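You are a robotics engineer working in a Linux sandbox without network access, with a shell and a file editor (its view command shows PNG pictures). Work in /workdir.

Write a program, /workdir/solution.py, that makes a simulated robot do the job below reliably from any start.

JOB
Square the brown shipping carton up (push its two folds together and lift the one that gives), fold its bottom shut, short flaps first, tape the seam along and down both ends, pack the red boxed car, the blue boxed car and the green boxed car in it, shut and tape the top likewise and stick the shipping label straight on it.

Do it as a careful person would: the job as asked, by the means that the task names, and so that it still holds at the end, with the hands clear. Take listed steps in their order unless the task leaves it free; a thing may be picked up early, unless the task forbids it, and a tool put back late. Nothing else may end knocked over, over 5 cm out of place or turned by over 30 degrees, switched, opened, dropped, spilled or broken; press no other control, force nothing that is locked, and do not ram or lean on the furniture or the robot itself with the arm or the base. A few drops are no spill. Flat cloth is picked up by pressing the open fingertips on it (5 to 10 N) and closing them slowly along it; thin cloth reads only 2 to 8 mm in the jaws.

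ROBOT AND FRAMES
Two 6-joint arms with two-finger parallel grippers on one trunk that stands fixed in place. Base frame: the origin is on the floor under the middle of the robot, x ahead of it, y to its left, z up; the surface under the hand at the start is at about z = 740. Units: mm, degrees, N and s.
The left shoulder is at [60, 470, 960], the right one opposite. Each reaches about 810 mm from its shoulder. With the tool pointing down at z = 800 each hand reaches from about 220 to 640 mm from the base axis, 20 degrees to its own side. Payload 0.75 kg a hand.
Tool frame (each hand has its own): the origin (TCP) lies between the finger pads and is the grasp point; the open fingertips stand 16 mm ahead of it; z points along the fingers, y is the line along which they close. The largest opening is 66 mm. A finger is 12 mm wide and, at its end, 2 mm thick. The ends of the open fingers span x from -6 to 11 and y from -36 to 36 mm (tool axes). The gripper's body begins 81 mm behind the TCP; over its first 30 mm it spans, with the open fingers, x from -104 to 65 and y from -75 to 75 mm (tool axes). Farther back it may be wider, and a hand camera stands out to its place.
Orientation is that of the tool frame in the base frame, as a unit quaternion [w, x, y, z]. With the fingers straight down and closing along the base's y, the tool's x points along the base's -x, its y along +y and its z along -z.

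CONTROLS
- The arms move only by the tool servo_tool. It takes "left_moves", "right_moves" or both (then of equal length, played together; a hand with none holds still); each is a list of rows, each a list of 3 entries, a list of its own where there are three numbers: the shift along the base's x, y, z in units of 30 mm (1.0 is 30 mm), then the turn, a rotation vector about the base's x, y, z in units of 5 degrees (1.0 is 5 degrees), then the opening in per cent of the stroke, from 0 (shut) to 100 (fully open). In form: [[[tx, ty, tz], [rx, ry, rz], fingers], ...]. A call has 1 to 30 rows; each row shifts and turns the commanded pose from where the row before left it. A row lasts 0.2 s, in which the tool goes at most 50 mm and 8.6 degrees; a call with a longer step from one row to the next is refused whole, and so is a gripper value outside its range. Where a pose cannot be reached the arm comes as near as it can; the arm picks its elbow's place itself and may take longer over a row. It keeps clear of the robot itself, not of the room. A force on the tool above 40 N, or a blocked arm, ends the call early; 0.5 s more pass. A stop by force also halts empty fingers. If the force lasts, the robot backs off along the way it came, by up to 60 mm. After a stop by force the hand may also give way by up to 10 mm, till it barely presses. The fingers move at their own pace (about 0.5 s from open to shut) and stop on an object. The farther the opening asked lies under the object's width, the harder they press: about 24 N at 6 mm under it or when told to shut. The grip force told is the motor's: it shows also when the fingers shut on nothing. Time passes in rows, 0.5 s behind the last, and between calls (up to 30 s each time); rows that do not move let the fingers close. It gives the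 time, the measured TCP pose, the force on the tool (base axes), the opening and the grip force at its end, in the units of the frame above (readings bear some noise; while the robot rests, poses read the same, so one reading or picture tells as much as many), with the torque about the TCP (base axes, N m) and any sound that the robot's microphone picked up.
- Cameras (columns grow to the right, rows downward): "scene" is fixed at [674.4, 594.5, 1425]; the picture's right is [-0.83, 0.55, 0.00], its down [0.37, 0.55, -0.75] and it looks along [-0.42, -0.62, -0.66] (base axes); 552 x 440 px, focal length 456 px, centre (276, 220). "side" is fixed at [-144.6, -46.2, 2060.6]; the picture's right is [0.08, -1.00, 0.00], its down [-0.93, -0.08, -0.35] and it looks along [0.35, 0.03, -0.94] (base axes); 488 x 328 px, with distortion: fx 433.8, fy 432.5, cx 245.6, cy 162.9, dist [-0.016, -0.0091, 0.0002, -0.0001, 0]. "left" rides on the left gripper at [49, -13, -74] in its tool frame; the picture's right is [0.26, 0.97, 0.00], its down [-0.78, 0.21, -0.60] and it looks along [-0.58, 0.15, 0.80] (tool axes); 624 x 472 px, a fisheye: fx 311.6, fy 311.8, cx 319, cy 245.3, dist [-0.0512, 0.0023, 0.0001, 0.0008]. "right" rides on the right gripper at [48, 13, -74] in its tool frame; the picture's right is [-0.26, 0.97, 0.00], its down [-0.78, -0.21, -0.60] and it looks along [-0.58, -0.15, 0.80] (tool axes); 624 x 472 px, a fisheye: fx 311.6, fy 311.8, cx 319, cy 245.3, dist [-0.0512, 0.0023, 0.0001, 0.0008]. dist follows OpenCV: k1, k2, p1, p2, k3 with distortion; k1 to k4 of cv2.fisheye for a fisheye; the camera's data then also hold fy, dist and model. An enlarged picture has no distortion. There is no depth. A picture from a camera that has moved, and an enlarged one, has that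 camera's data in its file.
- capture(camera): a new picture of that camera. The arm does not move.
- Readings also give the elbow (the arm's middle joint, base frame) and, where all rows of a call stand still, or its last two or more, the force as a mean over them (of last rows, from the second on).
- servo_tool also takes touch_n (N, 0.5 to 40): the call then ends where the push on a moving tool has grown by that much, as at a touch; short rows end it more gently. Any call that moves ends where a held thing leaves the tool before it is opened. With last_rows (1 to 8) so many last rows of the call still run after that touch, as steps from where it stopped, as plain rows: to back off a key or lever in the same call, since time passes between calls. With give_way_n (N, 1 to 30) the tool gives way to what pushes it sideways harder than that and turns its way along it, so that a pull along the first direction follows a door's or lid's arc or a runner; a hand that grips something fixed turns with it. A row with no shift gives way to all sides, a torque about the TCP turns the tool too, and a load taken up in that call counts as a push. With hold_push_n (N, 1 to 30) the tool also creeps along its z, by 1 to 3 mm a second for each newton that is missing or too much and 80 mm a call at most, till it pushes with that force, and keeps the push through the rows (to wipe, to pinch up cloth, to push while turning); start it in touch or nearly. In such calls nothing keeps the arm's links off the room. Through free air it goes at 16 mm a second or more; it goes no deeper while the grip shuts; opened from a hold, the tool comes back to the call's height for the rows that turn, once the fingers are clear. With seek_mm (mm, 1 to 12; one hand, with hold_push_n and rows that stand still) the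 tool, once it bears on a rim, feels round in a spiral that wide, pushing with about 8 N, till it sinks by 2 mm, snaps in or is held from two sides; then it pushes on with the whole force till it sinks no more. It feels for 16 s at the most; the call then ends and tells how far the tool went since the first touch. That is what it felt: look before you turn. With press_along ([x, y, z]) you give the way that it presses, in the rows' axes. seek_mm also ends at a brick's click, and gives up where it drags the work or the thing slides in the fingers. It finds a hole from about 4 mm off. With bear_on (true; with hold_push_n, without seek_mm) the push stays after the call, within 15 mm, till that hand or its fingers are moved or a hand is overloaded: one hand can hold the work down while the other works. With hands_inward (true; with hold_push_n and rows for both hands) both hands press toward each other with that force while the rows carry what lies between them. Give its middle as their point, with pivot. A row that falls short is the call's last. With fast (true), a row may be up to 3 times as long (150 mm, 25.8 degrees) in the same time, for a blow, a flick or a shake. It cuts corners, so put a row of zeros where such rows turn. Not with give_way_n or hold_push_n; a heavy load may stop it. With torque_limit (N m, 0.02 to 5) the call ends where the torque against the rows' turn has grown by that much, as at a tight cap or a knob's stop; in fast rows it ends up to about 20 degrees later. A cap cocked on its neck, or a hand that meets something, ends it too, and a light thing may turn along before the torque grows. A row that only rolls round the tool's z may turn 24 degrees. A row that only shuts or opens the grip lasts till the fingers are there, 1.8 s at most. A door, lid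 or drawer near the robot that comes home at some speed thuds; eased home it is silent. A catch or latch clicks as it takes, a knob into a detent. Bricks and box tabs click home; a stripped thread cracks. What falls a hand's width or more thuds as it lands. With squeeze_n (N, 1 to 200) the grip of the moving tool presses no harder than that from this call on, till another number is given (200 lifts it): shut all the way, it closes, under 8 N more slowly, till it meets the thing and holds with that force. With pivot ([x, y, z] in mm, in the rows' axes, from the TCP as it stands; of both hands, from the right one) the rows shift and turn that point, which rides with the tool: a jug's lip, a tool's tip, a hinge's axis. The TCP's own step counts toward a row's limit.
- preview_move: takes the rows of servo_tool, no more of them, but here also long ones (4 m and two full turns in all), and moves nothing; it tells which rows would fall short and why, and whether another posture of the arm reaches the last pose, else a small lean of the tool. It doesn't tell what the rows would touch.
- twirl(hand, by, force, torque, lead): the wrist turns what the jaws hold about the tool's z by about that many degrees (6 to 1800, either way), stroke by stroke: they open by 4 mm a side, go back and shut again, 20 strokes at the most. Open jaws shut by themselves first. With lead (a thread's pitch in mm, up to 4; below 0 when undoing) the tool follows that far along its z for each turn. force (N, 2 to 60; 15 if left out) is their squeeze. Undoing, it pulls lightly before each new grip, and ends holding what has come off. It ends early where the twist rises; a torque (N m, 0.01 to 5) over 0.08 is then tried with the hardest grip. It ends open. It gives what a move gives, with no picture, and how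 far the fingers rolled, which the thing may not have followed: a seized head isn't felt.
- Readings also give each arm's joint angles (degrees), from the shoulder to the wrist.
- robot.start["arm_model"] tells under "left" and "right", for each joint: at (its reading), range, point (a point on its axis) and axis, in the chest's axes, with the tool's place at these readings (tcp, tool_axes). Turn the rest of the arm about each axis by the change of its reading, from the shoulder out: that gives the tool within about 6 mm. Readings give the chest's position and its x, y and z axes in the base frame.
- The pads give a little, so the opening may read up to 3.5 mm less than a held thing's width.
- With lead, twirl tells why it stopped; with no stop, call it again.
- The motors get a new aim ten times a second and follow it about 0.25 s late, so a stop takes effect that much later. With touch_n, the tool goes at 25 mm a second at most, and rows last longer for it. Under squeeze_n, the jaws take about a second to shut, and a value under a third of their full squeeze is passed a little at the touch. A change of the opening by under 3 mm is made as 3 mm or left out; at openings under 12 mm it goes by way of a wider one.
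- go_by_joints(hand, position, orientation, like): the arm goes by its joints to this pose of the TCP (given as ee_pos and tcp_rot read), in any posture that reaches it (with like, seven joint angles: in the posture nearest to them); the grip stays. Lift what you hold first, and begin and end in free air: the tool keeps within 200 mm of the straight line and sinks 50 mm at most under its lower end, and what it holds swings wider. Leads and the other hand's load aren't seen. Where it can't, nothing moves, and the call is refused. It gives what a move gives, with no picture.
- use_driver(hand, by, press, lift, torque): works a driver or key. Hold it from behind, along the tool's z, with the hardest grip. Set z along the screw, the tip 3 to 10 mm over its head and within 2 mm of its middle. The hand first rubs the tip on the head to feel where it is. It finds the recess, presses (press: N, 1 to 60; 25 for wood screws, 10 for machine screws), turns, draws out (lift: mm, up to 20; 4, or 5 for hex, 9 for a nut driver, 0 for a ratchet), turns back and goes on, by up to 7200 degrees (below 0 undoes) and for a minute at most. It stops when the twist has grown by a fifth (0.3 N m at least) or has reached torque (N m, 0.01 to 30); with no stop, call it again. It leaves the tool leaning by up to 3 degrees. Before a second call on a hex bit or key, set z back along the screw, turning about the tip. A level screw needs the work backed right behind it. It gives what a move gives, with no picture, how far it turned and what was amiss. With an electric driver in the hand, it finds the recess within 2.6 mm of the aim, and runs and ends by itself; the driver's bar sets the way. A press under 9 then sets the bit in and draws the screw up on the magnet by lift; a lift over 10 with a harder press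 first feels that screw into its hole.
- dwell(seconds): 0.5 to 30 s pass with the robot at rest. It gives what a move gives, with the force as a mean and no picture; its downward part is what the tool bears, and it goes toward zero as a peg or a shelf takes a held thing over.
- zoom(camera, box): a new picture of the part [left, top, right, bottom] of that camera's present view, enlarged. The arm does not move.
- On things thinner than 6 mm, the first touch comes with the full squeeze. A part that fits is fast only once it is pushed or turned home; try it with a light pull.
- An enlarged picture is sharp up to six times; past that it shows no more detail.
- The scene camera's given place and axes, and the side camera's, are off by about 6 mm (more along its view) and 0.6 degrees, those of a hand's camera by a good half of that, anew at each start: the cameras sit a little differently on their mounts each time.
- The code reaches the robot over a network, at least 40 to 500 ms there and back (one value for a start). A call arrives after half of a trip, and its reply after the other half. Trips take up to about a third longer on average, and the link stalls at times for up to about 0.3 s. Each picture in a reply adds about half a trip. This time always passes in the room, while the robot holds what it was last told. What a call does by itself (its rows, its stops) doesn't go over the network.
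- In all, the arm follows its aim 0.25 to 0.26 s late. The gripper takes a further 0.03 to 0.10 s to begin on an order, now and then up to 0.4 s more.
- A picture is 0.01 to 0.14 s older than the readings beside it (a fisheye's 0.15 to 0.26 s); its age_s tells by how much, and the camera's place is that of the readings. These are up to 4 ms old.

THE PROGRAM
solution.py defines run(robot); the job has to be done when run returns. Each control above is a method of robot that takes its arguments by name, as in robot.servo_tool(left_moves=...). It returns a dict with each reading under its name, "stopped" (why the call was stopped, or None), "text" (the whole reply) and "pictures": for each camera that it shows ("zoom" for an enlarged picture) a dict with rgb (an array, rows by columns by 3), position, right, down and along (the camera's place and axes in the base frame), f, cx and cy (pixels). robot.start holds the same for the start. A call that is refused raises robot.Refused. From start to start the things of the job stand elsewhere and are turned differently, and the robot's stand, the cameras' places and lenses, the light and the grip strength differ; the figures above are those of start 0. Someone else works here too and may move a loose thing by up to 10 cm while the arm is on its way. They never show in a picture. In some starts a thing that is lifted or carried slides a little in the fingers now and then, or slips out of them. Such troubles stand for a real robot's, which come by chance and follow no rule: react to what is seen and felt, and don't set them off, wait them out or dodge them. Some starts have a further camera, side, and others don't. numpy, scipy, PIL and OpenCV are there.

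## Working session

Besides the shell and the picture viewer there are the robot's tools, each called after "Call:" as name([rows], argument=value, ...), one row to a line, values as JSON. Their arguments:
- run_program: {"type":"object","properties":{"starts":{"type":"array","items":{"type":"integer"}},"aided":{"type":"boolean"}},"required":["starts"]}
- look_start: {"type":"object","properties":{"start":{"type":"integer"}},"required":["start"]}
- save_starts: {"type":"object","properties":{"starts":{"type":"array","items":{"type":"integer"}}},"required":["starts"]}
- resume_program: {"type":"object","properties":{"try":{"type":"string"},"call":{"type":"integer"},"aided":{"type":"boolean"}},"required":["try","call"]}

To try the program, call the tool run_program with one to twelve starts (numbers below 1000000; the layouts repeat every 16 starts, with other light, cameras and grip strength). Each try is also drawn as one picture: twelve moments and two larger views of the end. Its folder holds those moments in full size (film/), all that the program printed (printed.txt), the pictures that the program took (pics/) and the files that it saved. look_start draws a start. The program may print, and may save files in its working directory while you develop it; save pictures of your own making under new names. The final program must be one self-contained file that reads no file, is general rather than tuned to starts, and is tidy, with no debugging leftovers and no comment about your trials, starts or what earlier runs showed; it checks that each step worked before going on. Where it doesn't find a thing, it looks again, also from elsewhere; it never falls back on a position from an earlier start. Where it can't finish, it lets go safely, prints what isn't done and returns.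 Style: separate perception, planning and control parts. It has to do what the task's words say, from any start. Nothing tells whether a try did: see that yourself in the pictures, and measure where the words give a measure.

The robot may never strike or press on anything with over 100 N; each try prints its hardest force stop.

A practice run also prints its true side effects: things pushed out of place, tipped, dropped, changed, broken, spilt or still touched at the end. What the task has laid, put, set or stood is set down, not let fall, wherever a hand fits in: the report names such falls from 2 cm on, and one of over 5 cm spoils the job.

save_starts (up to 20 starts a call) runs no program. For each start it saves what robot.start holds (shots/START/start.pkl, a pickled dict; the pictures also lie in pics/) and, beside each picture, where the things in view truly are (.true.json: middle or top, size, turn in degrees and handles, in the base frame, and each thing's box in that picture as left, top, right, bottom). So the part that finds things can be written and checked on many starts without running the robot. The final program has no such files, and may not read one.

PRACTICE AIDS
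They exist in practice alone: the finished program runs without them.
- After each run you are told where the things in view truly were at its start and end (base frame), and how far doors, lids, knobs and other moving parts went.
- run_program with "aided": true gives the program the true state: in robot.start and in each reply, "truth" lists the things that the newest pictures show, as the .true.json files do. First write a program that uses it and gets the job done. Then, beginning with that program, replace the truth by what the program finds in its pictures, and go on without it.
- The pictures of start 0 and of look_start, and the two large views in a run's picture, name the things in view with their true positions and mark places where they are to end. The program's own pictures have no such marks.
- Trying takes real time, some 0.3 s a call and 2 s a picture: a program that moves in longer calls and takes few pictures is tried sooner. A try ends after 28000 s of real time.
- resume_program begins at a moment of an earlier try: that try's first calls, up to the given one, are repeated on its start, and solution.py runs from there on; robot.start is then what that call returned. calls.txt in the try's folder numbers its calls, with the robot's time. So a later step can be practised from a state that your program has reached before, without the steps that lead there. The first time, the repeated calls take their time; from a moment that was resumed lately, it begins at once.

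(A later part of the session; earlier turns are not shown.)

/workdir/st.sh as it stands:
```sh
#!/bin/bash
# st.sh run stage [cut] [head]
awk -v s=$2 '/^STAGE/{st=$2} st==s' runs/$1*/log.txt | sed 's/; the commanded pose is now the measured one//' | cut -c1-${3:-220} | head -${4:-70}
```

```bash
cd /workdir && sed -n 1,420p src/p_job.py
```

```text
# ---------------------------------------------------------------- the job

BOTH_HANDS = {"left": 50, "right": 50}
# Two fingertips on one side and one on the other all bear, however the hands are aligned.
THREE_POINTS = {"left": 42, "right": 12}
DRAGGING_HANDS = {"left": 14, "right": 14}
PULLING_HAND = {"left": 24}
HOOKING = 56
LONG_FLAP_HANDS = {"right": 0, "left": 50}
FOLDING_STATIONS = stations((380, 405, 355, 430), (10, -25, 40, -60), (-108, -96, -120), RIM_ON_FLAPS)
RAISING_STATIONS = stations((380, 355, 405, 330), (10, -25, 45, -60), (-92, -80, -104), RIM_ON_FLAPS)
TURNING_STATIONS = stations((385, 365, 405), (-15, -45, 15), (-8, -20, 6), 0)
PACKING_STATIONS = (stations((405, 430, 380), (10, 40, -20), (-115, -125), RIM_ON_BOTTOM)
                    + stations((370, 340, 400), (10, 40, -20), (10, 0), RIM_ON_BOTTOM))
TAPING_STATIONS = stations((350, 335, 365, 380), (-55, -35, -70, -15, 5), (-30, -34, -26, -21), RIM_ON_FLAPS)


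def needed(choice, failure="it is out of reach"):
    """The option that was chosen; it is trouble if none would do."""
    option, _ = choice
    if option is None:
        raise Trouble(failure)
    return option


class Job:
    def __init__(self, robot):
        self.rig = Rig(robot)
        self.watch = Watch(self.rig)
        self.grips = {}
        self.carried = {}
        self.held = None
        self.gun_home = self.gun_stand = self.gun_left_at = None
        self.drags, self.fold_lift, self.springback = 0, 0.5, SPRINGBACK

    def stages(self):
        return [("finding the things", self.watch.survey),
                ("making room", self.make_room),
                ("squaring the carton up", self.square_up),
                ("folding the bottom's short flaps", self.fold_short_flaps),
                ("folding the bottom's long flaps", self.fold_long_flaps),
                ("taping the bottom", self.tape),
                ("turning the carton over", self.turn_over),
                *[(f"packing the {name}", partial(self.pack, name)) for name in CARS],
                ("folding the top's short flaps", self.fold_short_flaps),
                ("folding the top's long flaps", self.fold_long_flaps),
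                ("taping the top", self.tape),
                ("sticking the label on", self.stick_label),
                ("putting the gun back", self.return_gun)]

    # ------------------------------------------------------------ what the stages share

    def attempt(self, act, tries=3):
        """Act, and after trouble get clear and act again."""
        for left in reversed(range(tries)):
            try:
                return act()
            except Trouble:
                if not left:
                    raise
                self.get_clear()

    def achieve(self, act, done, failure):
        """Work on the carton and look at it, till it is as wanted."""
        for _ in range(3):
            try:
                act()
            except Trouble as trouble:
                failure = str(trouble)
                self.get_clear()
            self.watch.see_carton()
            if done(self.watch.carton):
                return
        raise Trouble(failure)

    def get_clear(self):
        """Open the empty hands, note what has been lost, and draw back."""
        for side, arm in self.rig.arms.items():
            if len(arm.burden) and arm.opening < arm.grip + 2:
                arm.hold()
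            if not len(arm.burden) and arm.grip < max(10, arm.opening - 2):
                self.rig.grip(side, arm.opening + 25)
        self.rig.back_off(*SIDES)
        for side, arm in 2 * list(self.rig.arms.items()):
            if self.rig.room(side).gaps(arm.posture).min() < 0:
                self.rig.back_off(side)

    def carton_room(self, carton, *rims):
        return self.rig.clearance([carton_box(carton._replace(rim=rim)) for rim in rims], ("carton",))

    def best_drag(self, start, goal, spots):
        return choose([((spot, lean), abs(lean - 20) / 5) for spot in spots for lean in (20, 10, 32, 45)],
                      lambda way: self.rig.ease(dragging_steps(start, goal, *way), DRAGGING_HANDS, ("carton", "table")))

    def dragging(self, start, goal, spots):
        return dragging_steps(start, goal, *needed(self.best_drag(start, goal, spots)))

    def at_carton(self, plan, grips, nose=TIP_MIDDLE):
        """Bring the hands to the start of the steps that plan gives, and see that the carton is still there."""
        rig, watch = self.rig, self.watch
        for side in grips:
            if not len(rig.arms[side].burden):
                rig.arms[side].nose = nose
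        for _ in range(3):
            steps = plan(watch.carton)
            rig.begin(steps, grips, ("carton", "table"))
            views = [rig.look(side) for side in grips if not len(rig.arms[side].burden)]
            if watch.carton_stayed(views or watch.look_from("right", watch.carton.rim.p, 360, 45, toward=-90)):
                return steps
            if not watch.carton_moved():
                break
        steps = plan(watch.carton)
        rig.begin(steps, grips, ("carton", "table"))
        return steps

    def best_grip(self, name, place, grips, opening):
        side = THINGS[name].side
        return choose(grips, lambda grip: self.rig.ease(
            taking_steps(side, place, grip), {side: opening}, (name, "table")))

    def reach_for(self, name, grips, opening):
        """Put the fingers round a thing, by the best of the grips."""
        rig, watch, side = self.rig, self.watch, THINGS[name].side
        rig.arms[side].hold()
        before = None
        for _ in range(4):
            place = watch.places[name]
            grip = needed(self.best_grip(name, place, grips, opening), f"the {name} is out of reach")
            rig.begin(taking_steps(side, place, grip), {side: opening}, (name, "table"))
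            if watch.stayed(name) or before and within(place, before, 5, 3):
                steps = taking_steps(side, watch.places[name], grip)
                rig.perform(steps[:1])
                rig.settle(side, within=1)
                rig.perform(steps[1:2], lag=12)
                rig.settle(side)
                self.grips[name] = grip
                return
            before = place
            watch.find(name)
        raise Trouble(f"the {name} does not stay put")

    def lift(self, name):
        self.watch.forget(name)
        self.carried[THINGS[name].side] = name
        self.rig.perform(taking_steps(THINGS[name].side, self.watch.places[name], self.grips[name])[2:])

    def set_down(self, name, place, opening):
        """Lower a held thing onto the table; where the robot's body bars the way, a little farther out."""
        rig, side = self.rig, THINGS[name].side
        arm = rig.arms[side]
        rig.begin(setting_steps(side, place, self.grips[name]), {side: arm.grip}, ("table",), pace=0.7)
        arm.nose = TIP_MIDDLE
        for place in (place.shifted(outward, 0, 0) for outward in (0, 8, 16)):
            steps = setting_steps(side, place, self.grips[name])
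            rig.perform([steps[1]._replace(pushes={side: -3 * EZ})], lag=80)
            if arm.lag()[2] > -10:
                break
        else:
            raise Trouble(f"the {name} does not come down on the table")
        arm.hold()
        rig.move(grips={side: opening}, pushes={side: np.zeros(3)}, rest=2)
        self.watch.note(name, place)
        rig.perform(steps[:1])

    def let_go(self):
        """Put back what the hands hold, and take them clear."""
        self.get_clear()
        for side, name in self.carried.items():
            if len(self.rig.arms[side].burden):
                self.set_down(name, self.watch.places[name], GUN_OPENING if name == "gun" else STROKE)
        self.rig.park(*SIDES)

    # ------------------------------------------------------------ squaring

    def make_room(self):
        """Lay the gun aside if it is where the carton will be worked on."""
        rig, watch = self.rig, self.watch
        for name in CARS:
            watch.find(name)
        watch.find("feeder")
        work = Carton(TAPING_STATIONS[0][0], RIM_ON_FLAPS, np.zeros(4))

        def rate(stand):
            yield 2 * rig.clearance(gun_boxes(stand).values(), ("gun", "carton")) - 10
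            yield 2 * rig.clearance(gun_boxes(stand).values(), ("gun", "robot", "feeder")) - 10
            yield min(np.linalg.norm(stand.at(x, 0, 0)[:2] - work.rim.p[:2]) for x in (-157, 0, 150)) - 170
            yield self.ease_at_gun(taking_steps("right", stand, GUN_GRIPS[0][0]),
                                   {**rig.room("right", ("gun", "table")).boxes, "work": carton_box(work)})

        self.gun_home = self.gun_left_at = watch.find("gun")
        stands = [(stand, cost + 10) for stand, cost in stations(
            range(260, 500, 35), range(-440, -290, 35), range(-170, 11, 20), 0, self.gun_home)
            if stand.at(GUN_BALLS[:, :3])[:, 1].min() > -480]
        stand, _ = choose(stands + [(self.gun_home, 0)], rate)
        if stand not in (None, self.gun_home):
            self.gun_stand = stand
            self.attempt(self.lay_gun_down)

    def square_up(self):
        """Open the flat carton, stand it up and bend it square; each look tells what is still to do."""
        watch = self.watch
        for _ in range(14):
            tube = watch.carton
            try:
                if tube.rim.z[2] > 0.9:
                    self.bend_square()
                elif tube.skew < 55 and self.best_raising(tube)[1] > 0:
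                    self.stand_up()
                elif tube.skew < 81 or not self.drag_flat_carton():
                    self.push_folds()
            except Trouble:
                self.get_clear()
            watch.see_carton()
            if watch.carton.rim.z[2] > 0.9 and abs(watch.carton.skew) < 5:
                watch.square = True
                return
            if tube.rim.z[2] > 0.9 and abs(watch.carton.skew) < 20:
                self.springback += watch.carton.skew * np.sign(tube.skew)
        raise Trouble("it does not stand square")

    def rate_standing(self, tube, rim):
        standing = tube._replace(rim=rim)
        yield self.carton_room(standing._replace(skew=SPRINGBACK), rim)
        yield from self.rig.ease(sum(bending_steps(standing, SPRINGBACK), []), BOTH_HANDS)
        yield 6 + min(self.rig.ease(short_flap_steps(rim)[0], BOTH_HANDS))

    def best_standing(self, tube):
        """Where the lying carton is best stood up."""
        middle = lowest_wall(tube) @ FLAT_TO_MIDDLE
        return choose([(rim, cost + abs(rim.p[1] - middle.p[1]) / 40) for rim, cost in RAISING_STATIONS],
                      partial(self.rate_standing, tube))[0]

    def best_raising(self, tube, place=None):
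        """The place, the hand, and its dip and slant for standing the lying carton up."""
        def rate(way):
            yield room
            yield from self.rig.ease(sum(raising_steps(tube, *way), []), {way[1]: HOOKING})

        place = place or self.best_standing(tube) or RAISING_STATIONS[0][0]
        room = 12 + self.carton_room(tube, tipped(tube, 32).rim)
        return choose([((place, *way), cost) for way, cost in RAISINGS], rate)

    def rate_opening(self, flat, angle, place, standing):
        steps = feeling_steps(flat) + sum(opening_steps(flat, angle, place), [])
        yield from self.rig.ease(steps, THREE_POINTS, ("carton", "table"))
        yield self.best_raising(lying_tube(place, 90 - SPRINGBACK), standing)[1]

    def drag_flat_carton(self):
        """Drag the flat carton to where it is best opened and stood up; false if it lies well already."""
        rig, watch = self.rig, self.watch
        here = lowest_wall(watch.carton) @ FLAT_TO_MIDDLE
        standing = self.best_standing(lying_tube(lowest_wall(watch.carton), 90 - SPRINGBACK))

        def flat_at(middle):
            return lying_tube(middle @ FLAT_TO_MIDDLE.inv(), FLAT_ANGLE)

        def rate(middle):
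            flat = middle @ FLAT_TO_MIDDLE.inv()
            if middle is not here:
                yield 8 + self.carton_room(watch.carton, *[flat_at(each).rim for each in between(here, middle, 5)[1:]])
            yield from self.rate_opening(flat, FLAT_ANGLE, flat, standing)
            if middle is not here:
                yield self.best_drag(here, middle, FLAT_SPOTS)[1]

        places = stations(range(385, 480, 22), range(-110, 101, 30), range(-106, -73, 8), here.p[2] - TABLE, here)
        goal, _ = choose([(place, 6 + 6 * self.drags + cost / 2) for place, cost in places] + [(here, 0)], rate, 14)
        if goal in (None, here):
            return False
        self.drags += 1
        steps = self.at_carton(lambda tube: self.dragging(lowest_wall(tube) @ FLAT_TO_MIDDLE, goal, FLAT_SPOTS),
                               DRAGGING_HANDS, BACK_EDGE)
        watch.expect(flat_at(goal))
        rig.perform(steps, lag=40)
        return True

    def push_folds(self):
        """Push the lying carton's folds together and lift the one that gives; it springs back to half open.

        A fingertip that is too high rides over its fold, and one that is too low lifts the whole carton."""
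        rig, watch = self.rig, self.watch
        steps = self.at_carton(lambda tube: feeling_steps(lowest_wall(tube)), THREE_POINTS, CAMERA_EDGE)
        flat, angle = lowest_wall(watch.carton), 90 - watch.carton.skew
        standing = self.best_standing(lying_tube(flat, 90 - SPRINGBACK))
        places = stations((410, 440), (0, 50, 100), (-92, -82), 0, flat)
        place = needed(choose([(place, 10 + cost) for place, cost in places] + [(flat, 0)],
                              lambda place: self.rate_opening(flat, angle, place, standing), 8))
        rig.perform(steps[:2])
        rig.settle(*SIDES, within=1)
        rig.perform(steps[2:])
        lifts = {side: -arm.lag()[2] for side, arm in rig.arms.items()}
        if max(lifts.values()) > 6.5:
            raise Trouble("a hand came down on it")
        lifts["right"] += np.clip(self.fold_lift, -1, 2)
        giving, opening = (lifted(steps, lifts) for steps in opening_steps(flat, angle, place))
        rig.perform(giving[:1])
        rig.settle(*SIDES, within=0.6)
        try:
            rig.perform(giving[1:], lag=22)
        except Trouble:
            self.fold_lift -= 1
            raise
        if (rig.left.lag() - rig.right.lag()) @ unit(rig.right.tip - rig.left.tip) > 9:
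            self.fold_lift += 0.7
            rig.perform(giving[::-1])
            raise Trouble("its folds do not give")
        watch.expect(lying_tube(place, 90 - SPRINGBACK))
        rig.perform(opening[:4])
        rig.dwell(30)
        rig.perform(opening[4:])

    def stand_up(self):
        rig, watch = self.rig, self.watch
        way = needed(self.best_raising(watch.carton))
        place, side, *_ = way
        self.at_carton(lambda tube: sum(raising_steps(tube, *way), []), {side: HOOKING})
        hooking, carrying = raising_steps(watch.carton, *way)
        rig.perform(hooking, lag=12)
        rig.arms[side].grip = 0
        rig.perform(carrying[:1])
        if not 0.5 < rig.grip(side, 0) < 8:
            raise Trouble("the flap is not between the fingers")
        watch.expect(watch.carton._replace(rim=place))
        rig.perform(carrying[1:-1])
        rig.grip(side, 40)
        rig.perform(carrying[-1:])

    def bend_square(self):
        rig, watch = self.rig, self.watch
        past = np.clip(self.springback, 25, 56)
        self.station_carton(RAISING_STATIONS, lambda rim: self.rate_standing(watch.carton, rim))
        self.at_carton(lambda tube: sum(bending_steps(tube, past), []), BOTH_HANDS)
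        round_flaps, bending, away = bending_steps(watch.carton, past)
        rig.perform(round_flaps[:2], lag=12)
        rig.left.grip = rig.right.grip = 0
        rig.perform(round_flaps[2:])
        if not all(0.5 < rig.grip(side, 0) < 8 for side in SIDES):
            raise Trouble("a flap is not between the fingers")
        watch.expect(watch.carton._replace(skew=0.0))
        rig.perform(bending)
        rig.left.grip = rig.right.grip = 36
        rig.perform(away)

    # ------------------------------------------------------------ folding

    def best_pinch(self, carton, goal):
        return choose(FLAP_PINCHES, lambda pinch: self.rig.ease(sliding_steps(carton, goal, *pinch), {"right": 45}))

    def station_carton(self, places, rate_work):
        """Slide the carton to the place where the next work is easiest, unless it stands well already."""
        rig, watch = self.rig, self.watch
        watch.carton = facing(watch.carton, heading(-60))

        def rate(rim):
            carton = watch.carton
            if rim is not carton.rim:
                yield 8 + self.carton_room(carton, *between(carton.rim, rim, 5)[1:])
            yield from rate_work(rim)
            if rim is not carton.rim:
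                yield self.best_pinch(carton, rim)[1]

        def best_place():
            lowered = [(Pose(vec(*rim.p[:2], watch.carton.rim.p[2]), rim.R), cost + 9) for rim, cost in places]
            return choose(lowered + [(watch.carton.rim, 0)], rate)

        def slide(goal):
            steps = self.at_carton(
                lambda carton: sliding_steps(carton, goal, *needed(self.best_pinch(carton, goal))), {"right": 45})
            rig.perform(steps[1:2])
            if rig.grip("right", 0) < 0.5:
                raise Trouble("the flap is not between the fingers")
            watch.expect(watch.carton._replace(rim=goal))
            rig.perform(steps[2:-1])
            rig.settle("right", within=2)
            rig.grip("right", 40)
            rig.perform(steps[-1:])

        for _ in range(3):
            place = needed(best_place(), "there is no room for it")
            if place is watch.carton.rim:
                return
            rig.park("left")
            self.achieve(partial(slide, place), lambda carton: within(carton.rim, place, 40, 15), "it does not slide")

    def fold_short_flaps(self):
        rig, watch = self.rig, self.watch

        def fold():
            steps = self.at_carton(
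                lambda carton: short_flap_steps(carton.rim, min(0, *carton.flaps[::2]))[0], BOTH_HANDS)
            rig.perform(steps[:-1])
            rig.perform(steps[-1:], lag=14)
            rig.dwell(10)
            rig.perform(short_flap_steps(watch.carton.rim)[1])
            watch.expect(with_flaps(watch.carton, False, 80))

        self.station_carton(FOLDING_STATIONS, lambda rim: rig.ease(short_flap_steps(rim)[0], BOTH_HANDS))
        self.achieve(fold, lambda carton: min(carton.flaps[::2]) > 75, "a short flap stays up")

    def fold_long_flaps(self):
        rig, watch = self.rig, self.watch

        def rate(rim):
            slopes, room = self.best_slopes(rim, HANGING_GUN)
            yield room + 4 - gun_slopes().get(slopes, 0)
            yield from rig.ease(one_hand("left", [behind_the_gun(rim, 40), behind_the_gun(rim, 3)]), {"left": 0})
            yield from rig.ease(sum(long_flap_steps(rim, -20)[:2], []), LONG_FLAP_HANDS)
            yield self.ease_at_gun(taking_steps("right", watch.places["gun"], GUN_GRIPS[0][0]),
                                   {"carton": carton_box(watch.carton._replace(rim=rim, flaps=np.full(4, 50)))})

        def plan(carton):
            bearing, shut, _ = long_flap_steps(carton.rim, min(0, *carton.flaps[1::2]))
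            return bearing + shut

        def fold():
            rig.perform(self.at_carton(plan, LONG_FLAP_HANDS)[:7])
            rim = watch.carton.rim
            for _ in range(9):
                rig.dwell(6)
```

```bash
cd /workdir && sed -n 420,791p src/p_job.py
```

```text
                rig.dwell(6)
                if (rig.right.lag() - rig.left.lag()) @ rim.y < -3:
                    break
            _, shut, away = long_flap_steps(rim)
            rig.perform(shut, lag=20)
            rig.dwell(8)
            rig.perform(away)
            watch.expect(with_flaps(watch.carton, True, 53))

        self.station_carton(TAPING_STATIONS, rate)
        self.achieve(fold, lambda carton: min(carton.flaps[1::2]) > 35, "a long flap stays up")

    # ------------------------------------------------------------ taping

    def return_gun(self):
        if self.gun_stand:
            self.gun_stand = None
            self.attempt(self.lay_gun_down)
        self.rig.park(*SIDES)

    def lay_gun_down(self):
        """Lay the gun on its stand if it has one, else where it belongs."""
        if not len(self.rig.right.burden):
            self.take_gun()
        self.set_down("gun", self.gun_stand or self.best_home(self.watch.carton)[0] or self.gun_home, GUN_OPENING)
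        self.gun_left_at = None if self.gun_stand else self.watch.places["gun"]

    def best_home(self, carton):
        """The place, close to where the gun lay at first, at which it is easiest to set down beside the carton."""
        boxes = {**self.rig.room("right", ("table", "gun")).boxes, "carton": carton_box(carton)}
        places = [(self.gun_home.shifted(shift * heading(way)).turned(EZ, swing), shift / 4 + abs(swing) / 3)
                  for shift, way in [(0, 0), *product((15, 30), range(0, 360, 60))] for swing in (0, -9, 9, -18, 18)]
        return choose(places, lambda place: [
            self.ease_at_gun(setting_steps("right", place, self.grips["gun"]), boxes),
            2 * self.gun_room(boxes).block_gaps(placed(place, GUN_BALLS)).min()])

    def gun_room(self, boxes):
        return Room("right", self.rig.right.errors, hand_balls("right", GUN_OPENING), boxes)

    def ease_at_gun(self, steps, boxes):
        """The room that the hand has among these blocks, as it takes or lays the gun."""
        return self.gun_room(boxes).best_posture(track(steps, "right"), self.rig.right.posture)[1]

    def tape(self):
        """Lay strips, each with a fresh grip, till one is both heard and seen to be whole."""
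        for push, slope in ((10, 115), (12, 108), (12, 115)):
            self.attempt(self.take_gun)
            try:
                heard = self.run_tape(push, slope)
            except Trouble:
                heard = False
                self.rig.back_off("right", by=100)
                self.get_clear()
            self.attempt(self.lay_gun_down)
            self.watch.see_carton()
            seen = min(self.watch.carton.flaps[1::2]) > 65 and self.watch.taped()
            if heard and seen:
                return
        if not (heard or seen):
            raise Trouble("the tape does not hold")

    def hold_gun(self, held):
        self.held = held
        self.rig.right.hold(placed(held, GUN_BALLS), (0.25, held.at(10, 10, 25)), held.at(ROLLER))

    def take_gun(self):
        self.reach_for("gun", GUN_GRIPS, GUN_OPENING)
        if self.gun_left_at and not within(self.watch.places["gun"], self.gun_left_at, 25, 15):
            self.gun_home = self.watch.places["gun"]
        self.gun_left_at = None
        if not 17 < self.rig.grip("right", 0) < 36:
            raise Trouble("the gun's handle is not between the fingers")
        self.hold_gun(HANGING_GUN)
        self.lift("gun")
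        if not 17 < self.rig.right.opening < 27:
            self.set_down("gun", self.watch.places["gun"], GUN_OPENING)
            raise Trouble("the gun sits askew between the fingers")

    def best_slopes(self, rim, held, favoured=115):
        hand = np.concatenate([hand_balls("right", 22), placed(held, GUN_BALLS)])

        def rate(slopes):
            poses = track(gun_steps(rim, held, sum(tape_stroke(*slopes), [])), "right")
            yield self.rig.best_posture("right", poses, ("carton", "gun"), hand)[1]
            least_bend = min(self.rig.right.errors.solutions(pose)[0][2] for pose in poses)
            yield least_bend - 32

        return choose(gun_slopes(favoured).items(), rate, 12)

    def best_stroke(self, rim, push, slope):
        return tape_stroke(*needed(self.best_slopes(rim, self.held, slope), "the seam is out of reach"), push)

    def see_gun_in_hand(self, *cameras):
        views = [self.rig.look(camera) for camera in cameras]
        self.hold_gun(self.watch.in_hand("right", GUN, self.held, PINCH, (3, 0, 4, 0, 6, 3), views) or self.held)

    def run_tape(self, push, slope):
        """Lay a strip up the far end, along the seam and down the near end; true if it is heard to run unbroken."""
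        rig, watch, arm = self.rig, self.watch, self.rig.right
        self.at_carton(lambda carton: one_hand("left", [over_both_flaps(carton.rim, h) for h in (65, 3)]), {"left": 54})
        rim = watch.carton.rim
        rig.perform(one_hand("left", [over_both_flaps(rim, 3)], -19 * EZ, 30))
        watch.expect(with_flaps(watch.carton, True, 90))

        def roll(part, left=None, raised=0.0):
            rig.sounds = ""
            rig.perform(gun_steps(rim.shifted(0, 0, raised), self.held, part, left), lag=38)
            return rig.sounds

        def roll_on_wall(onto, along, left):
            return roll(onto, left), roll(along, left, roller_sunk(arm.pose @ self.held, arm.lag(), rim))

        rig.begin(gun_steps(rim, self.held, sum(self.best_stroke(rim, push, slope), [])), {"right": 0}, pace=0.7)
        self.see_gun_in_hand(*SIDES)
        stroke = self.best_stroke(rim, push, slope)
        roll(stroke.before_far)
        rig.settle("right")
        far = roll_on_wall(stroke.onto_far, stroke.up_far, 3.5 * rim.x - 22 * EZ)
        between_walls = roll(stroke.off_far, -19 * EZ)
        if "rip" not in far[1]:
            raise Trouble("the tape does not catch")
        self.see_gun_in_hand("right")
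        between_walls += roll(stroke.onto_top)

        rig.perform(one_hand("left", [over_both_flaps(rim, 53, -95)], np.zeros(3), 120))
        rig.begin(one_hand("left", [behind_the_gun(rim, 60).shifted(80 * rim.y), behind_the_gun(rim, 3)]), {"left": 0})
        between_walls += roll(stroke.along_top)
        rig.perform(one_hand("left", [behind_the_gun(rim, 30)], speed=100))
        rig.settle("left")
        rig.perform(one_hand("left", [behind_the_gun(rim, 3)], -16 * EZ, 30))
        between_walls += roll(stroke.to_edge, -19 * EZ)
        near = roll_on_wall(stroke.onto_near, stroke.down_near, -3.5 * rim.x - 22 * EZ)
        roll(stroke.tear_off, -19 * EZ)
        rig.perform(one_hand("left", [rig.left.aim.advanced(-60)], np.zeros(3), 120))
        return "rip" in near[1] and "snap" not in far[1] + between_walls + near[0]

    # ------------------------------------------------------------ turning over

    def turn_over(self):
        rig, watch = self.rig, self.watch
        rim = watch.carton.rim
        body = set_on_table(Pose(rim.p, rim.R @ rot_y(180)))
        watch.know(open_carton(body))

        def rate(way):
            (lying, *first), (upright, *second) = turning_over(body, *way)
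            yield 8 + self.carton_room(watch.carton, lying @ BODY_TO_RIM, upright @ BODY_TO_RIM)
            yield from rig.ease(quarter_turn(body, lying, *first), THREE_POINTS)
            yield from rig.ease(quarter_turn(lying, upright, *second), THREE_POINTS)

        def roll(goal, *press):
            steps = self.at_carton(
                lambda carton: quarter_turn(carton.rim @ BODY_TO_RIM.inv(), goal, *press), THREE_POINTS)
            watch.expect(open_carton(goal))
            rig.perform(steps)

        def spread():
            rig.perform(self.at_carton(lambda carton: spreading_steps(carton.rim), BOTH_HANDS, BACK_EDGE))
            watch.expect(with_flaps(watch.carton, True, -20))

        ways = [((station, sense), cost) for sense in (1, -1) for station, cost in TURNING_STATIONS]
        way = needed(choose(ways, rate), "there is no room for it")
        for goal, *press in turning_over(body, *way):
            self.achieve(partial(roll, goal, *press), lambda carton: carton.rim.z @ goal.z > 0.9, "it does not roll")
        watch.carton = facing(watch.carton, heading(-60))
        self.achieve(spread, lambda carton: max(carton.flaps[1::2]) < -8, "its flaps do not spread")
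        rig.park("right")

    # ------------------------------------------------------------ packing

    def pack(self, name):
        for _ in range(5):
            try:
                self.pack_car(name)
            except Trouble:
                self.let_go()
            if self.watch.in_carton(name):
                return
        raise Trouble("it does not get into the carton")

    def take_car(self, name, grips):
        """Pick a car up; returns its frame in the tool's, and its size as it lies."""
        rig, arm = self.rig, self.rig.left
        self.reach_for(name, grips, STROKE)
        if not 38 < rig.grip("left", 34) < 62:
            raise Trouble(f"the {name} is not between the fingers")
        held = self.grips[name].level.inv()
        arm.hold(Box(held, CAR).balls(), (0.06, held.p))
        self.lift(name)
        size = CAR if arm.opening > 46 else CAR[[0, 2, 1]]
        return held @ Pose((0, 0, (size[2] - CAR[2]) / 2)), size

    def shift_car(self, name):
        """Move a car to where the hand can take it as it must for packing."""
        rig, here = self.rig, self.watch.places[name]

        def rate(place):
            yield rig.clearance([Box(place, CAR)], ()) - 12
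            yield from rig.ease(setting_steps("left", place, self.grips[name]), {"left": STROKE}, ("table",))
            yield self.best_grip(name, place, PACKING_GRIPS, STROKE)[1]

        self.take_car(name, SHIFTING_GRIPS)
        places = stations(range(300, 580, 45), range(190, 430, 45), yaw_of(here.x) + np.arange(-90, 91, 30),
                          CAR[2] / 2, here)
        self.set_down(name, choose([(place, cost / 3) for place, cost in places], rate)[0] or here, STROKE)

    def pull_car(self, name):
        """Drag a car that the fingers can't get round to where they can."""
        rig, here = self.rig, self.watch.places[name]

        def rate(way):
            yield 8 + rig.clearance([Box(frame, CAR) for frame in between(here, way[0], 4)[1:]], (name,))
            yield from rig.ease(pulling_steps(here, *way), PULLING_HAND, (name,))
            yield self.best_grip(name, way[0], SHIFTING_GRIPS, STROKE)[1]

        ways = [((here.shifted(mm * heading(bearing)), *pull), mm / 25 + cost)
                for mm in (60, 100, 140) for bearing in range(0, 360, 30) for pull, cost in PULLS]
        way = needed(choose(ways, rate, 12), f"the {name} is out of reach")
        rig.left.nose = CAMERA_EDGE
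        rig.begin(pulling_steps(here, *way), PULLING_HAND, (name,))
        if self.watch.stayed(name):
            rig.perform(pulling_steps(self.watch.places[name], *way), lag=40)
            self.watch.note(name, way[0])

    def pack_car(self, name):
        rig, watch, number = self.rig, self.watch, list(CARS).index(name)

        def rate(rim):
            for later in range(number, 3):
                steps = packing_steps(watch.carton._replace(rim=rim), CAR, later, PACKING_GRIPS[0][0].level.inv())
                yield from rig.ease(steps, {"left": STROKE}, ("carton", "table"))

        self.station_carton(PACKING_STATIONS, rate)
        rig.park("right")
        for _ in range(3):
            if self.best_grip(name, watch.find(name), PACKING_GRIPS, STROKE)[1] >= 3:
                break
            if self.best_grip(name, watch.places[name], SHIFTING_GRIPS, STROKE)[1] >= 0:
                self.shift_car(name)
            else:
                self.pull_car(name)
        self.stow_car(name, number, *self.take_car(name, PACKING_GRIPS))

    def stow_car(self, name, number, held, size):
        rig, watch, arm = self.rig, self.watch, self.rig.left
        inward = held @ Pose(R=rot_z(0 if held.x[0] > 0 else 180))

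        def check_hold(mm, degrees):
            shape = car_shape(CARS[name], size)
            seen = watch.in_hand("left", shape, inward, inward.local(vec(0, 0, 6)), (4, 1.5, 3, 0, 12, 0),
                                 [close_up(rig.look("left"), shape, arm.pose @ inward)])
            if seen is None or not within(seen, inward, mm, degrees):
                raise Trouble(f"the {name} slips in the fingers")

        check_hold(15, 12)
        steps = self.at_carton(lambda carton: packing_steps(carton, size, number, inward), {"left": arm.grip})
        try:
            rig.perform(steps[1:2])
            rig.settle("left")
            check_hold(30, 18)
            rig.perform(steps[2:], lag=20)
        except Trouble:
            rig.move(steps[0].hands, speed=60)
            raise
        arm.hold()
        rig.grip("left", STROKE if number < 2 else arm.opening + 7)
        rig.perform(one_hand("left", [arm.aim.advanced(-25), steps[0].hands["left"]], speed=90))

    # ------------------------------------------------------------ the label

    def best_labelling(self, rim):
        """The hand's slant and the side of its camera with which the label is best taken and laid."""
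        def rate(way):
            laying = laying_steps(label_seat(rim), label_hand(0, *way).inv())
            yield from self.rig.ease(laying + leaving_steps(label_seat(rim), laying[-1].hands["right"]), {"right": 14})
            yield self.best_grip("feeder", self.watch.places["feeder"], label_grips(*way), 22)[1]

        return choose([((slant, camera), abs(slant) / 8) for slant in range(-12, 43, 6) for camera in (1, -1)], rate)

    def place_shut_carton(self):
        """Drag the carton to where it can be labelled and is clear of the gun's place, unless it stands so."""
        rig, watch = self.rig, self.watch

        def rate(rim):
            here = watch.carton.rim
            if rim is not here:
                yield 8 + self.carton_room(watch.carton, *between(here, rim, 4)[1:])
            if self.gun_stand:
                yield self.best_home(watch.carton._replace(rim=rim))[1]
            yield from rig.ease(dabbing_steps(rim, DABS[0]) + dabbing_steps(rim, DABS[-1]), {"left": 44})
            yield self.best_labelling(rim)[1]
            if rim is not here:
                yield self.best_drag(here, rim, TOP_SPOTS)[1]

        def drag(goal):
            steps = self.at_carton(lambda carton: self.dragging(carton.rim.advanced(2), goal.advanced(2), TOP_SPOTS),
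                                   DRAGGING_HANDS, BACK_EDGE)
            watch.expect(watch.carton._replace(rim=goal))
            rig.perform(steps, lag=40)

        for _ in range(3):
            places = stations((360, 330, 400), (60, 20, 100, 140), (-55, -40, -70), RIM_ON_BOTTOM)
            goal, _ = choose([(rim, cost + 12) for rim, cost in places] + [(watch.carton.rim, 0)], rate)
            if goal in (None, watch.carton.rim):
                return
            self.achieve(partial(drag, goal), lambda carton: True, "it does not slide")

    def stick_label(self):
        rig, watch = self.rig, self.watch
        self.place_shut_carton()
        held = self.attempt(self.take_label)
        rim = watch.carton.rim
        seat = label_seat(rim)
        laying = laying_steps(seat, held)
        rig.perform(laying[:2])
        rig.settle("right", within=1)
        rig.perform(laying[2:])
        rig.right.hold()

        rig.begin(one_hand("left", [on_label(rim, DABS[0], 50), on_label(rim, DABS[-1], 0)]), {"left": 44})
        rig.perform(dabbing_steps(rim, DABS[0])[:-1])
        rig.grip("right", 14)
        rig.perform(leaving_steps(seat, laying[-1].hands["right"]))
        rig.park("right")
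        rig.perform(dabbing_steps(rim, DABS[0])[-1:] + sum((dabbing_steps(rim, along) for along in DABS[1:]), []))
        rig.back_off("left")
        straight = watch.label_lies(seat)
        rig.park("left")
        if not straight:
            raise Trouble("it is not seen to lie straight")

    def take_label(self):
        """Bring the label from the feeder to above its seat; returns its frame in the tool's."""
        rig, watch = self.rig, self.watch
        way = needed(self.best_labelling(watch.carton.rim))
        held = label_hand(0, *way).inv()
        if not len(rig.right.burden):
            rig.park("left")
            watch.find("feeder")
            self.reach_for("feeder", label_grips(*way), 22)
            rig.grip("right", 0)
            rig.perform([taking_steps("right", watch.places["feeder"], self.grips["feeder"])[2]._replace(speed=40)])
            rig.right.hold(placed(held, LABEL_BALLS))
        for _ in range(3):
            seat = label_seat(watch.carton.rim)
            rig.begin(laying_steps(seat, held), {"right": 0}, pace=0.6)
            views = watch.look_from("left", seat.at(0, 0, 30), 270, 65)
            seen = watch.in_hand("right", LABEL, drooping(held), LABEL_PINCH, (3, 3, 0, 6, 0, 3), views)
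            if watch.carton_stayed(views) or not watch.carton_moved():
                break
        if seen is None:
            rig.right.hold()
            raise Trouble("it is not between the fingers")
        slip = held.inv() @ seen
        twist = yaw_of(slip.x)
        return held @ Pose(slip.at(LABEL_PINCH), rot_z(twist * ramp(abs(twist), 3, 9))) @ Pose(-LABEL_PINCH)


def run(robot):
    job = Job(robot)
    stages = job.stages()
    for number, (name, stage) in enumerate(stages):
        try:
            stage()
        except Exception as trouble:
            print(f"Gave up {name}: {trouble}. Not done: " + "; ".join(name for name, _ in stages[number:]))
            try:
                job.let_go()
            except Exception as further:
                print(f"The hands are not clear: {further}")
            return
    print("The carton is packed, taped and labelled.")
```

```bash
cd /workdir && cat src/f_space.py src/g_post.py
```

```text
# ---------------------------------------------------------------- planning: room and routes

class Box:
    """A block about the origin of a frame."""

    def __init__(self, frame, size):
        self.frame, self.half = frame, np.asarray(size, float) / 2

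    @classmethod
    def between(cls, frame, low, high):
        return cls(frame @ Pose(np.add(low, high) / 2), np.subtract(high, low))

    def balls(self, spacing=22.0):
        """Balls (x, y, z, radius) that fill the block."""
        radius = min(self.half.min(), spacing * 0.7)
        axes = [np.linspace(-h, h, int(np.ceil(2 * h / spacing)) + 1) for h in self.half - radius]
        points = self.frame.at(np.stack(np.meshgrid(*axes), -1).reshape(-1, 3))
        return np.column_stack([points, np.full(len(points), radius)])


FIXTURES = {"table": Box.between(Pose(), (150, -1500, 600), (1500, 1500, TABLE)),
            "robot": Box.between(Pose(), (-400, -700, 700), (178, 700, 848)),
            "table left": Box.between(Pose(), (150, 620, 700), (1500, 1500, TABLE + 60)),
            "table right": Box.between(Pose(), (150, -1500, 700), (1500, -560, TABLE + 60))}


def hand_balls(side, opening):
    """Balls (x, y, z, radius) that make up a hand, in its tool's frame."""
    finger = [(0, 1.2, 15.5, 1.5), (7, 1.2, 15.5, 1.5), (-1, 3, 8, 3.3), (7, 3, 8, 3.3), (-4, 6, -3, 6), (7, 6, -3, 6),
              (-7, 10, -17, 9), (7, 10, -17, 9), (-10, 15, -34, 12), (9, 15, -34, 12), (-15, 18, -56, 13),
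              (16, 18, -56, 13)]
    balls = [(x, s * (opening / 2 + y), z, r) for x, y, z, r in finger for s in (-1, 1)]
    balls += [(x, y, -86, 18) for x in (-15, 8) for y in np.linspace(-60, 60, 7)]
    balls += [(-52, 0, -110, 20), (-72, 0, -100, 24), (-84, 0, -108, 24), (-91, 0, -124, 24),
              (28, 10 * SIDE[side], -84, 10), (48.5, 13 * SIDE[side], -74, 14)]
    return np.array(balls + [(0, 0, z, 35) for z in (-120, -147, -174, -198)], float)


def placed(pose, balls):
    return np.column_stack([pose.at(balls[:, :3]), balls[:, 3]])


def arm_balls(side, joints, errors, hand):
    """Balls that make up an arm with its hand, in the base frame."""
    elbow, wrist, tool = arm_chain(side, joints + errors.zeros)
    links = np.concatenate([np.linspace(wrist, elbow, 9)[1:], np.linspace(elbow, shoulder(side), 6)[1:3]])
    return np.concatenate([placed(tool, hand), np.column_stack([links, np.full(len(links), 36.0)])])


class Room:
    """What one arm has to keep clear of: blocks, and the balls of the other arm."""

    def __init__(self, side, errors, hand, boxes, balls=None):
        self.side, self.errors, self.hand, self.boxes, self.balls = side, errors, hand, boxes, balls
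        self.axes = np.array([box.frame.R for box in boxes.values()])
        self.middles = np.array([box.frame.p for box in boxes.values()])[:, None]
        self.halves = np.array([box.half for box in boxes.values()])[:, None]

    def block_gaps(self, balls):
        beyond = np.abs((balls[:, :3] - self.middles) @ self.axes) - self.halves
        outside = np.sqrt((np.maximum(beyond, 0) ** 2).sum(-1)) + np.minimum(beyond.max(-1), 0)
        return (outside - balls[:, 3]).min(1)

    def gaps(self, joints):
        """The least distance to each block and, last, to the other arm."""
        own, other = arm_balls(self.side, joints, self.errors, self.hand), np.inf
        if self.balls is not None:
            other = (cdist(own[:, :3], self.balls[:, :3]) - own[:, 3:] - self.balls[:, 3]).min()
        return np.append(self.block_gaps(own), other)

    def follow(self, poses, joints):
        """The postures along a row of tool poses; None where a joint's end or the straight wrist is met."""
        postures = []
        for pose in poses:
            following = self.errors.joints(pose, joints)
            if (following is None or joint_margin(following) < 3 or following[2] < 22 or abs(following[4]) < WRIST_BENT
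                    or np.abs(following - joints).max() > 45):
                return None
            postures.append(following)
            joints = following
        return postures

    def best_posture(self, poses, present):
        """The posture at the first of these poses from which the arm follows them best, and the room it then has."""
        poses = [a.toward(b, share) for a, b in zip(poses, poses[1:] + poses[-1:])
                 for share in np.arange(0, 1, 1 / np.ceil(max(np.divide(a.gap(b), (40, 15))) + 1e-6))]
        best = (None, -np.inf)
        for first in self.errors.solutions(poses[0]):
            postures = self.follow(poses, first)
            if postures:
                score = min(min(self.gaps(q).min(), 2 * joint_margin(q), q[2] - 20, 2 * abs(q[4]) - 10, 30)
                            for q in postures)
                score -= np.abs(first - present).sum() / 200 + 10 * (first[4] < 0)
                best = max(best, (first, score), key=lambda pair: pair[1])
        return best

    def route(self, start, goal, margin=28.0):
        """Postures that lead from start to goal, as far from all things as margin or the two ends; else None."""
        ends = [(q, self.gaps(q)) for q in (start, goal)]
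        reach = vec(9, 9, 7, 4, 4.5, 2.5)

        def free(q):
            needed = np.min([np.maximum(gaps - 1.5, -8) + 0.2 * max(0, np.linalg.norm((q - end) * reach) - 25)
                             for end, gaps in ends], axis=0)
            return q[2] > 21 and (self.gaps(q) >= np.minimum(margin, needed)).all()

        def joined(a, b):
            count = int(np.linalg.norm((b - a) * reach) / 20) + 2
            shares = np.linspace(0, 1, count)[1:]
            return all(free(a + share * (b - a)) for share in np.append(shares[count // 2::4], shares))

        return [goal] if joined(start, goal) else self.shortened(self.searched(start, goal, joined, reach), joined)

    def exits(self, joints):
        """Postures straight above and behind the tool."""
        tool = self.errors.tool(joints)
        found = [self.errors.joints(tool.shifted(way * mm), joints)
                 for mm in (60, 130) for way in (EZ, -tool.z, unit(EZ - tool.z))]
        return [q for q in found if q is not None and joint_margin(q) > 2 and q[4] * joints[4] > 0]

    def searched(self, start, goal, joined, reach):
        """Grow a tree of postures from either end till they meet."""
        trees = [[[end]] + [[end, q] for q in self.exits(end) if joined(end, q)] for end in (start, goal)]
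        for out, home in product(*trees):
            if joined(out[-1], home[-1]):
                return out + home[::-1]
        chance = np.random.default_rng(1)
        low = np.maximum(np.minimum(start, goal) - vec(35, 45, 45, 60, 50, 50), JOINT_LOW + vec(3, 3, 22, 3, 3, 3))
        high = np.minimum(np.maximum(start, goal) + vec(20, 15, 30, 60, 50, 50), JOINT_HIGH - vec(3, 3, 20, 3, 3, 3))

        def nearest(tree, q):
            return tree[int(np.linalg.norm((np.array([branch[-1] for branch in tree]) - q) * reach, axis=1).argmin())]

        for attempt in range(1500):
            grown, other = trees[attempt % 2], trees[1 - attempt % 2]
            toward = chance.uniform(low, high)
            branch = nearest(grown, toward)
            step = toward - branch[-1]
            q = branch[-1] + step * min(1, chance.uniform(40, 260) / np.linalg.norm(step * reach))
            if joined(branch[-1], q):
                grown.append(branch + [q])
                meeting = nearest(other, q)
                if joined(q, meeting[-1]):
                    return (grown[-1] + meeting[::-1])[::-1 if attempt % 2 else 1]
        return None

    @staticmethod
    def shortened(path, joined):
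        if path is None:
            return None
        at, kept = 0, []
        while at < len(path) - 1:
            at = next((k for k in range(len(path) - 1, at + 1, -1) if joined(path[at], path[k])), at + 1)
            kept.append(path[at])
        return kept


# ---------------------------------------------------------------- planning: postures

DOWN = rot_y(180)
HAND_CORNERS = np.array([(x, y, z) for x in (-104, 65) for y in (-75, 75) for z in (-81, -140)]
                        + [(0, y, 16) for y in (-36, 36)], float)


def rest_joints(side):
    """A posture out of the way, high over the arm's own side."""
    pose = Pose((300, -430 * SIDE[side], 1040), rot_z(15 * SIDE[side]) @ DOWN)
    return arm_solutions(side, pose)[0]


def looking_poses(side, target, elevation, distance, bearing, above=12.0):
    """Tool poses, rolled all round, whose camera sees a target from one direction, above the picture's middle."""
    eye = target + distance * turn(heading(bearing - 90), elevation) @ heading(bearing)
    along = unit(target - eye)
    for roll in range(0, 360, 30):
        right = unit(np.cross(heading(roll) + 0.01 * EZ, along))
        pose = Pose(eye, np.column_stack([right, np.cross(along, right), along])) @ hand_camera(side).inv()
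        yield pose.turned(pose.y, -above, about=eye)


def view_posture(room, present, target, distance, elevation, unlike, toward):
    """A posture near the present one that sees a target about as asked: not from some bearings, if may be from one."""
    found = []
    for rise, stretch in ((0, 1.0), (-12, 1.0), (15, 1.0), (0, 1.25), (-20, 1.25), (20, 1.25)):
        for direction in range(0, 360, 20):
            cost = 2 * abs(rise) + 150 * (stretch - 1) + sum(4 * max(0, 60 - abs(wrap(direction - b))) for b in unlike)
            cost += 0 if toward is None else 3 * abs(wrap(direction - toward))
            for pose in looking_poses(room.side, target, elevation + rise, distance * stretch, direction, 18.0):
                found += [(cost + np.abs(q - present) @ vec(.5, .5, .5, .5, .3, .3) + 100 * (q[4] * present[4] < 0), q)
                          for q in room.errors.solutions(pose)
                          if joint_margin(q) > 10 and abs(q[3]) < 110 and q[4] > 15 and q[2] > 40]
    return next((q for _, q in sorted(found, key=lambda pair: pair[0]) if room.gaps(q).min() > 30), None)


def survey_postures(side, carton, count):
    """Postures, as unlike as may be, from which a hand's camera sees the whole flat carton."""
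    middle = carton.at(SHORT / 2, 0, 10)
    found = []
    for bearing in range(0, 360, 30):
        for elevation, distance in ((85, 290), (62, 290), (42, 330), (65, 380)):
            for pose in looking_poses(side, middle, elevation, distance, bearing):
                corners = pose.at(HAND_CORNERS)
                if (corners[:, 2].min() < TABLE + 140 or carton.local(corners)[:, 1].max() > 170
                        or corners[:, 0].max() > max(580, middle[0] + 150)):
                    continue
                found += [q for q in arm_solutions(side, pose)
                          if joint_margin(q) > 12 and abs(q[3]) < 80 and abs(q[4]) > 15 and q[2] > 40]
    found = np.array(found)
    scaled = found * vec(2, 1.5, 1, 1, 1, 0.5)
    chosen = [int(np.abs(found[:, 3:] - vec(0, 70, 0)).sum(1).argmin())]
    while len(chosen) < count:
        chosen.append(int(np.linalg.norm(scaled[:, None] - scaled[chosen], axis=2).min(1).argmax()))
    tour = chosen[:1]
    while len(tour) < count:
        tour.append(min(set(chosen) - set(tour), key=lambda k: np.abs(found[k] - found[tour[-1]]).max()))
    return found[tour]
```

```bash
cd /workdir && ./st.sh 126_start96 7 170 400 | sed -n 80,200p | grep -v "rated\|vote\|fit " | head -70; grep -n "def pulling_steps" -B8 -A22 src/h_plan.py; grep -n "GRIPS\|PULLS" src/h_plan.py
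```

```text
  chose pull_car [(275,250,762)96 15 0] -12
  tight pull_car left -12 -11 robot step3.2 (49,0,153,6,11,-10)
    ! 554 servo_tool  ["left hand out of reach, approached as far as the arm can: row 5 (row 5: the arm would meet the robot's body; short by 7.0 mm and 0.0 degrees)"]
    ! 555 servo_tool  ["left hand out of reach, approached as far as the arm can: row 1 (row 1: the arm would meet the robot's body; short by 3.0 mm and 1.0 degrees)"]
   do pull_car 2734 #562 (1,0,1) (-1,-1,-15) (-1,-1,-15) (-4,1,-16) (-4,1,-16) (-3,0,-16) (-3,0,-14) (0,1,-14) (-1,3,-14) (-1,3,-16)
  spot red (215,250,762)90
  chose best_grip G(-33,-2,19)(-5,2,-9) -17
  chose best_grip G(-3,-3,19)(0,3,-10) -9
  chose pull_car [(276,251,762)96 15 0] -12
  tight pull_car left -12 -11 robot step3.2 (49,0,153,6,11,-10)
    ! 573 servo_tool  ["left hand out of reach, approached as far as the arm can: row 5 (row 5: the arm would meet the robot's body; short by 6.0 mm and 0.0 degrees)"]
    ! 574 servo_tool  ["left hand out of reach, approached as far as the arm can: row 1 (row 1: the arm would meet the robot's body; short by 4.0 mm and 1.0 degrees)"]
   do pull_car 2734 #581 (1,1,1) (-1,1,-14) (-1,1,-13) (-7,1,-14) (-5,0,-13) (-5,0,-14) (-5,0,-14) (-1,1,-13) (-3,3,-15) (-1,3,-15)
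  spot red (215,250,762)90
  chose best_grip G(-33,-2,19)(-5,2,-9) -17
  chose best_grip G(-3,-3,19)(0,3,-10) -9
  chose pull_car [(276,250,762)96 15 0] -12
  tight pull_car left -12 -11 robot step3.2 (49,0,153,6,11,-10)
    ! 592 servo_tool  ["left hand out of reach, approached as far as the arm can: row 6 (row 6: the arm would meet the robot's body; short by 7.0 mm and 0.0 degrees)"]
    ! 593 servo_tool  ["left hand out of reach, approached as far as the arm can: row 1 (row 1: the arm would meet the robot's body; short by 3.0 mm and 1.0 degrees)"]
   do pull_car 2734 #600 (-2,1,0) (-1,-2,-13) (-1,-3,-13) (-6,-1,-14) (-5,-1,-16) (-6,1,-18) (-6,0,-19) (-3,1,-18) (-4,2,-19) (-5,5,-19)
  chose best_grip G(-33,0,19)(-5,0,-9) -7
  tight reach_for left -7 -7 blue car box step1.0 (38,17,140,79,19,-119)
  chose best_grip G(-33,-2,19)(-5,2,-9) -16
  tight reach_for left -16 -15 robot step1.0 (40,16,144,75,27,-110)
   do reach_for 2227 #612 (1,-1,1)
    ! 616 servo_tool  ["left hand out of reach, approached as far as the arm can: row 3 (row 3: the arm would meet the robot's body; short by 11.0 mm and 0.0 degrees)"]
  TROUBLE 616 a hand strayed from its way @ pack:2686 pack_car:2754 take_car:2696 reach_for:2229 perf:2988 perform:1741
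   do reach_for 2229 #616 (-4,-16,-32)
  chose best_place (406,11,848)-115 20
  chose best_grip G(33,-2,19)(5,2,-9) -16
  chose best_grip G(-3,-3,19)(0,3,-10) -10
  chose pull_car [(275,250,762)96 15 0] -12
  tight pull_car left -12 -11 robot step3.2 (49,0,153,6,11,-10)
    ! 630 servo_tool  ["left hand out of reach, approached as far as the arm can: row 5 (row 5: the arm would meet the robot's body; short by 7.0 mm and 0.0 degrees)"]
   do pull_car 2734 #638 (1,0,0) (-2,0,-15) (-1,0,-15) (-5,2,-16) (-4,2,-15) (-4,2,-14) (-3,0,-15) (0,0,-14) (-2,2,-15) (-2,2,-14)
  spot red (215,250,762)90
  chose best_grip G(-33,-2,19)(-5,2,-9) -17
  chose best_grip G(-3,-3,19)(0,3,-10) -9
  chose pull_car [(276,251,762)96 15 0] -12
  tight pull_car left -12 -11 robot step3.2 (49,0,153,6,11,-10)
    ! 648 servo_tool  ["left hand out of reach, approached as far as the arm can: row 6 (row 6: the arm would meet the robot's body; short by 7.0 mm and 0.0 degrees)"]
   do pull_car 2734 #656 (1,-1,0) (0,-1,-16) (1,-1,-16) (-3,1,-17) (-3,2,-17) (-3,2,-18) (-4,1,-18) (-1,2,-17) (-2,3,-18) (-2,5,-21)
  spot red (215,250,762)90
  chose best_grip G(33,-2,19)(5,2,-9) -17
  chose best_grip G(-3,-3,19)(0,3,-10) -9
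  chose pull_car [(276,251,762)96 15 0] -12
  tight pull_car left -12 -11 robot step3.2 (49,0,153,6,11,-10)
  chose best_grip G(-33,-2,19)(-5,2,-9) -17
  tight reach_for left -17 -15 robot step1.0 (40,16,144,76,27,-110)
   do reach_for 2227 #671 (2,0,1)
    ! 674 servo_tool  ["left hand out of reach, approached as far as the arm can: row 3 (row 3: the arm would meet the robot's body; short by 12.0 mm and 0.0 degrees)"]
  TROUBLE 674 a hand strayed from its way @ pack:2686 pack_car:2754 take_car:2696 reach_for:2229 perf:2988 perform:1741
   do reach_for 2229 #674 (-4,-17,-32)
  chose best_place (406,11,848)-115 20
  chose best_grip G(33,-2,19)(5,2,-9) -16
  chose best_grip G(-3,-3,19)(0,3,-10) -10
  chose pull_car [(275,250,762)96 15 0] -12
  tight pull_car left -12 -11 robot step3.2 (49,0,153,6,11,-10)
    ! 687 servo_tool  ["left hand out of reach, approached as far as the arm can: row 5 (row 5: the arm would meet the robot's body; short by 7.0 mm and 0.0 degrees)"]
    ! 688 servo_tool  ["left hand out of reach, approached as far as the arm can: row 1 (row 1: the arm would meet the robot's body; short by 4.0 mm and 1.0 degrees)"]
   do pull_car 2734 #695 (-1,1,-1) (-2,1,-15) (-1,1,-14) (-5,1,-15) (-5,2,-14) (-4,1,-14) (-5,1,-15) (-2,2,-14) (-2,3,-16) (-2,1,-15)
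  spot red (215,250,762)90
  chose best_grip G(33,-2,19)(5,2,-9) -17
428-        grips.append((Grip(at.advanced(-60), at, level), abs(roll) / 1.5 + abs(lean) / 15))
429-    return grips
430-
431-
432-PACKING_GRIPS = car_grips([(-38, 28)], (0, -12, 12))
433-SHIFTING_GRIPS = car_grips([(0, 0), (10, 25), (-10, -25), (35, 45), (-35, -40)], (0, -18, 18))
434-
435-
436:def pulling_steps(start, goal, lean, slant):
437-    """The left hand, pointing away from its shoulder, presses on a car and drags it to a goal, rising as it comes."""
438-    outward = heading(yaw_of(start.p - shoulder("left")) + slant)
439-    spot = vec(-42 * start.x @ outward, 0, CAR[2] / 2)
440-    leans = np.linspace(lean, np.clip(lean + (goal.p - start.p) @ outward / 4, 10, lean), 4)
441-    return pressing_along([
442-        {"left": reaching(frame.at(spot), axes_zx(turn(np.cross(outward, EZ), lean) @ -EZ, -outward), CAMERA_EDGE)}
443-        for frame, lean in zip(between(start, goal, 4), leans)])
444-
445-
446-PULLS = [((lean, slant), lean / 15 + abs(slant) / 10) for lean in (15, 30, 42, 51, 60) for slant in (0, 22, -22)]
447-
448-
449-def berth(rim, size, number, height):
450-    """Where a car is let go: across the carton, and at its ends rolled so that the hand leans to the middle."""
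451-    along, roll = BERTHS[number]
452-    R = turn(rim.y, -roll) @ rim.R @ rot_z(90)
453-    return Pose(vec(*rim.at(along, 0, 0)[:2], FLOOR + height + np.abs(R[2]) @ size / 2), R)
454-
455-
456-def packing_steps(carton, size, number, held):
457-    """Over the carton, inside it, and down; the last car stops short so that the fingers open above the others."""
458-    rim = facing(carton, heading(45)).rim
354:GUN_GRIPS = [(Grip(at.shifted(turn(EX, roll) @ EZ * 60), at, GUN_GRIP), abs(roll) / 1.5)
432:PACKING_GRIPS = car_grips([(-38, 28)], (0, -12, 12))
433:SHIFTING_GRIPS = car_grips([(0, 0), (10, 25), (-10, -25), (35, 45), (-35, -40)], (0, -18, 18))
446:PULLS = [((lean, slant), lean / 15 + abs(slant) / 10) for lean in (15, 30, 42, 51, 60) for slant in (0, 22, -22)]
```

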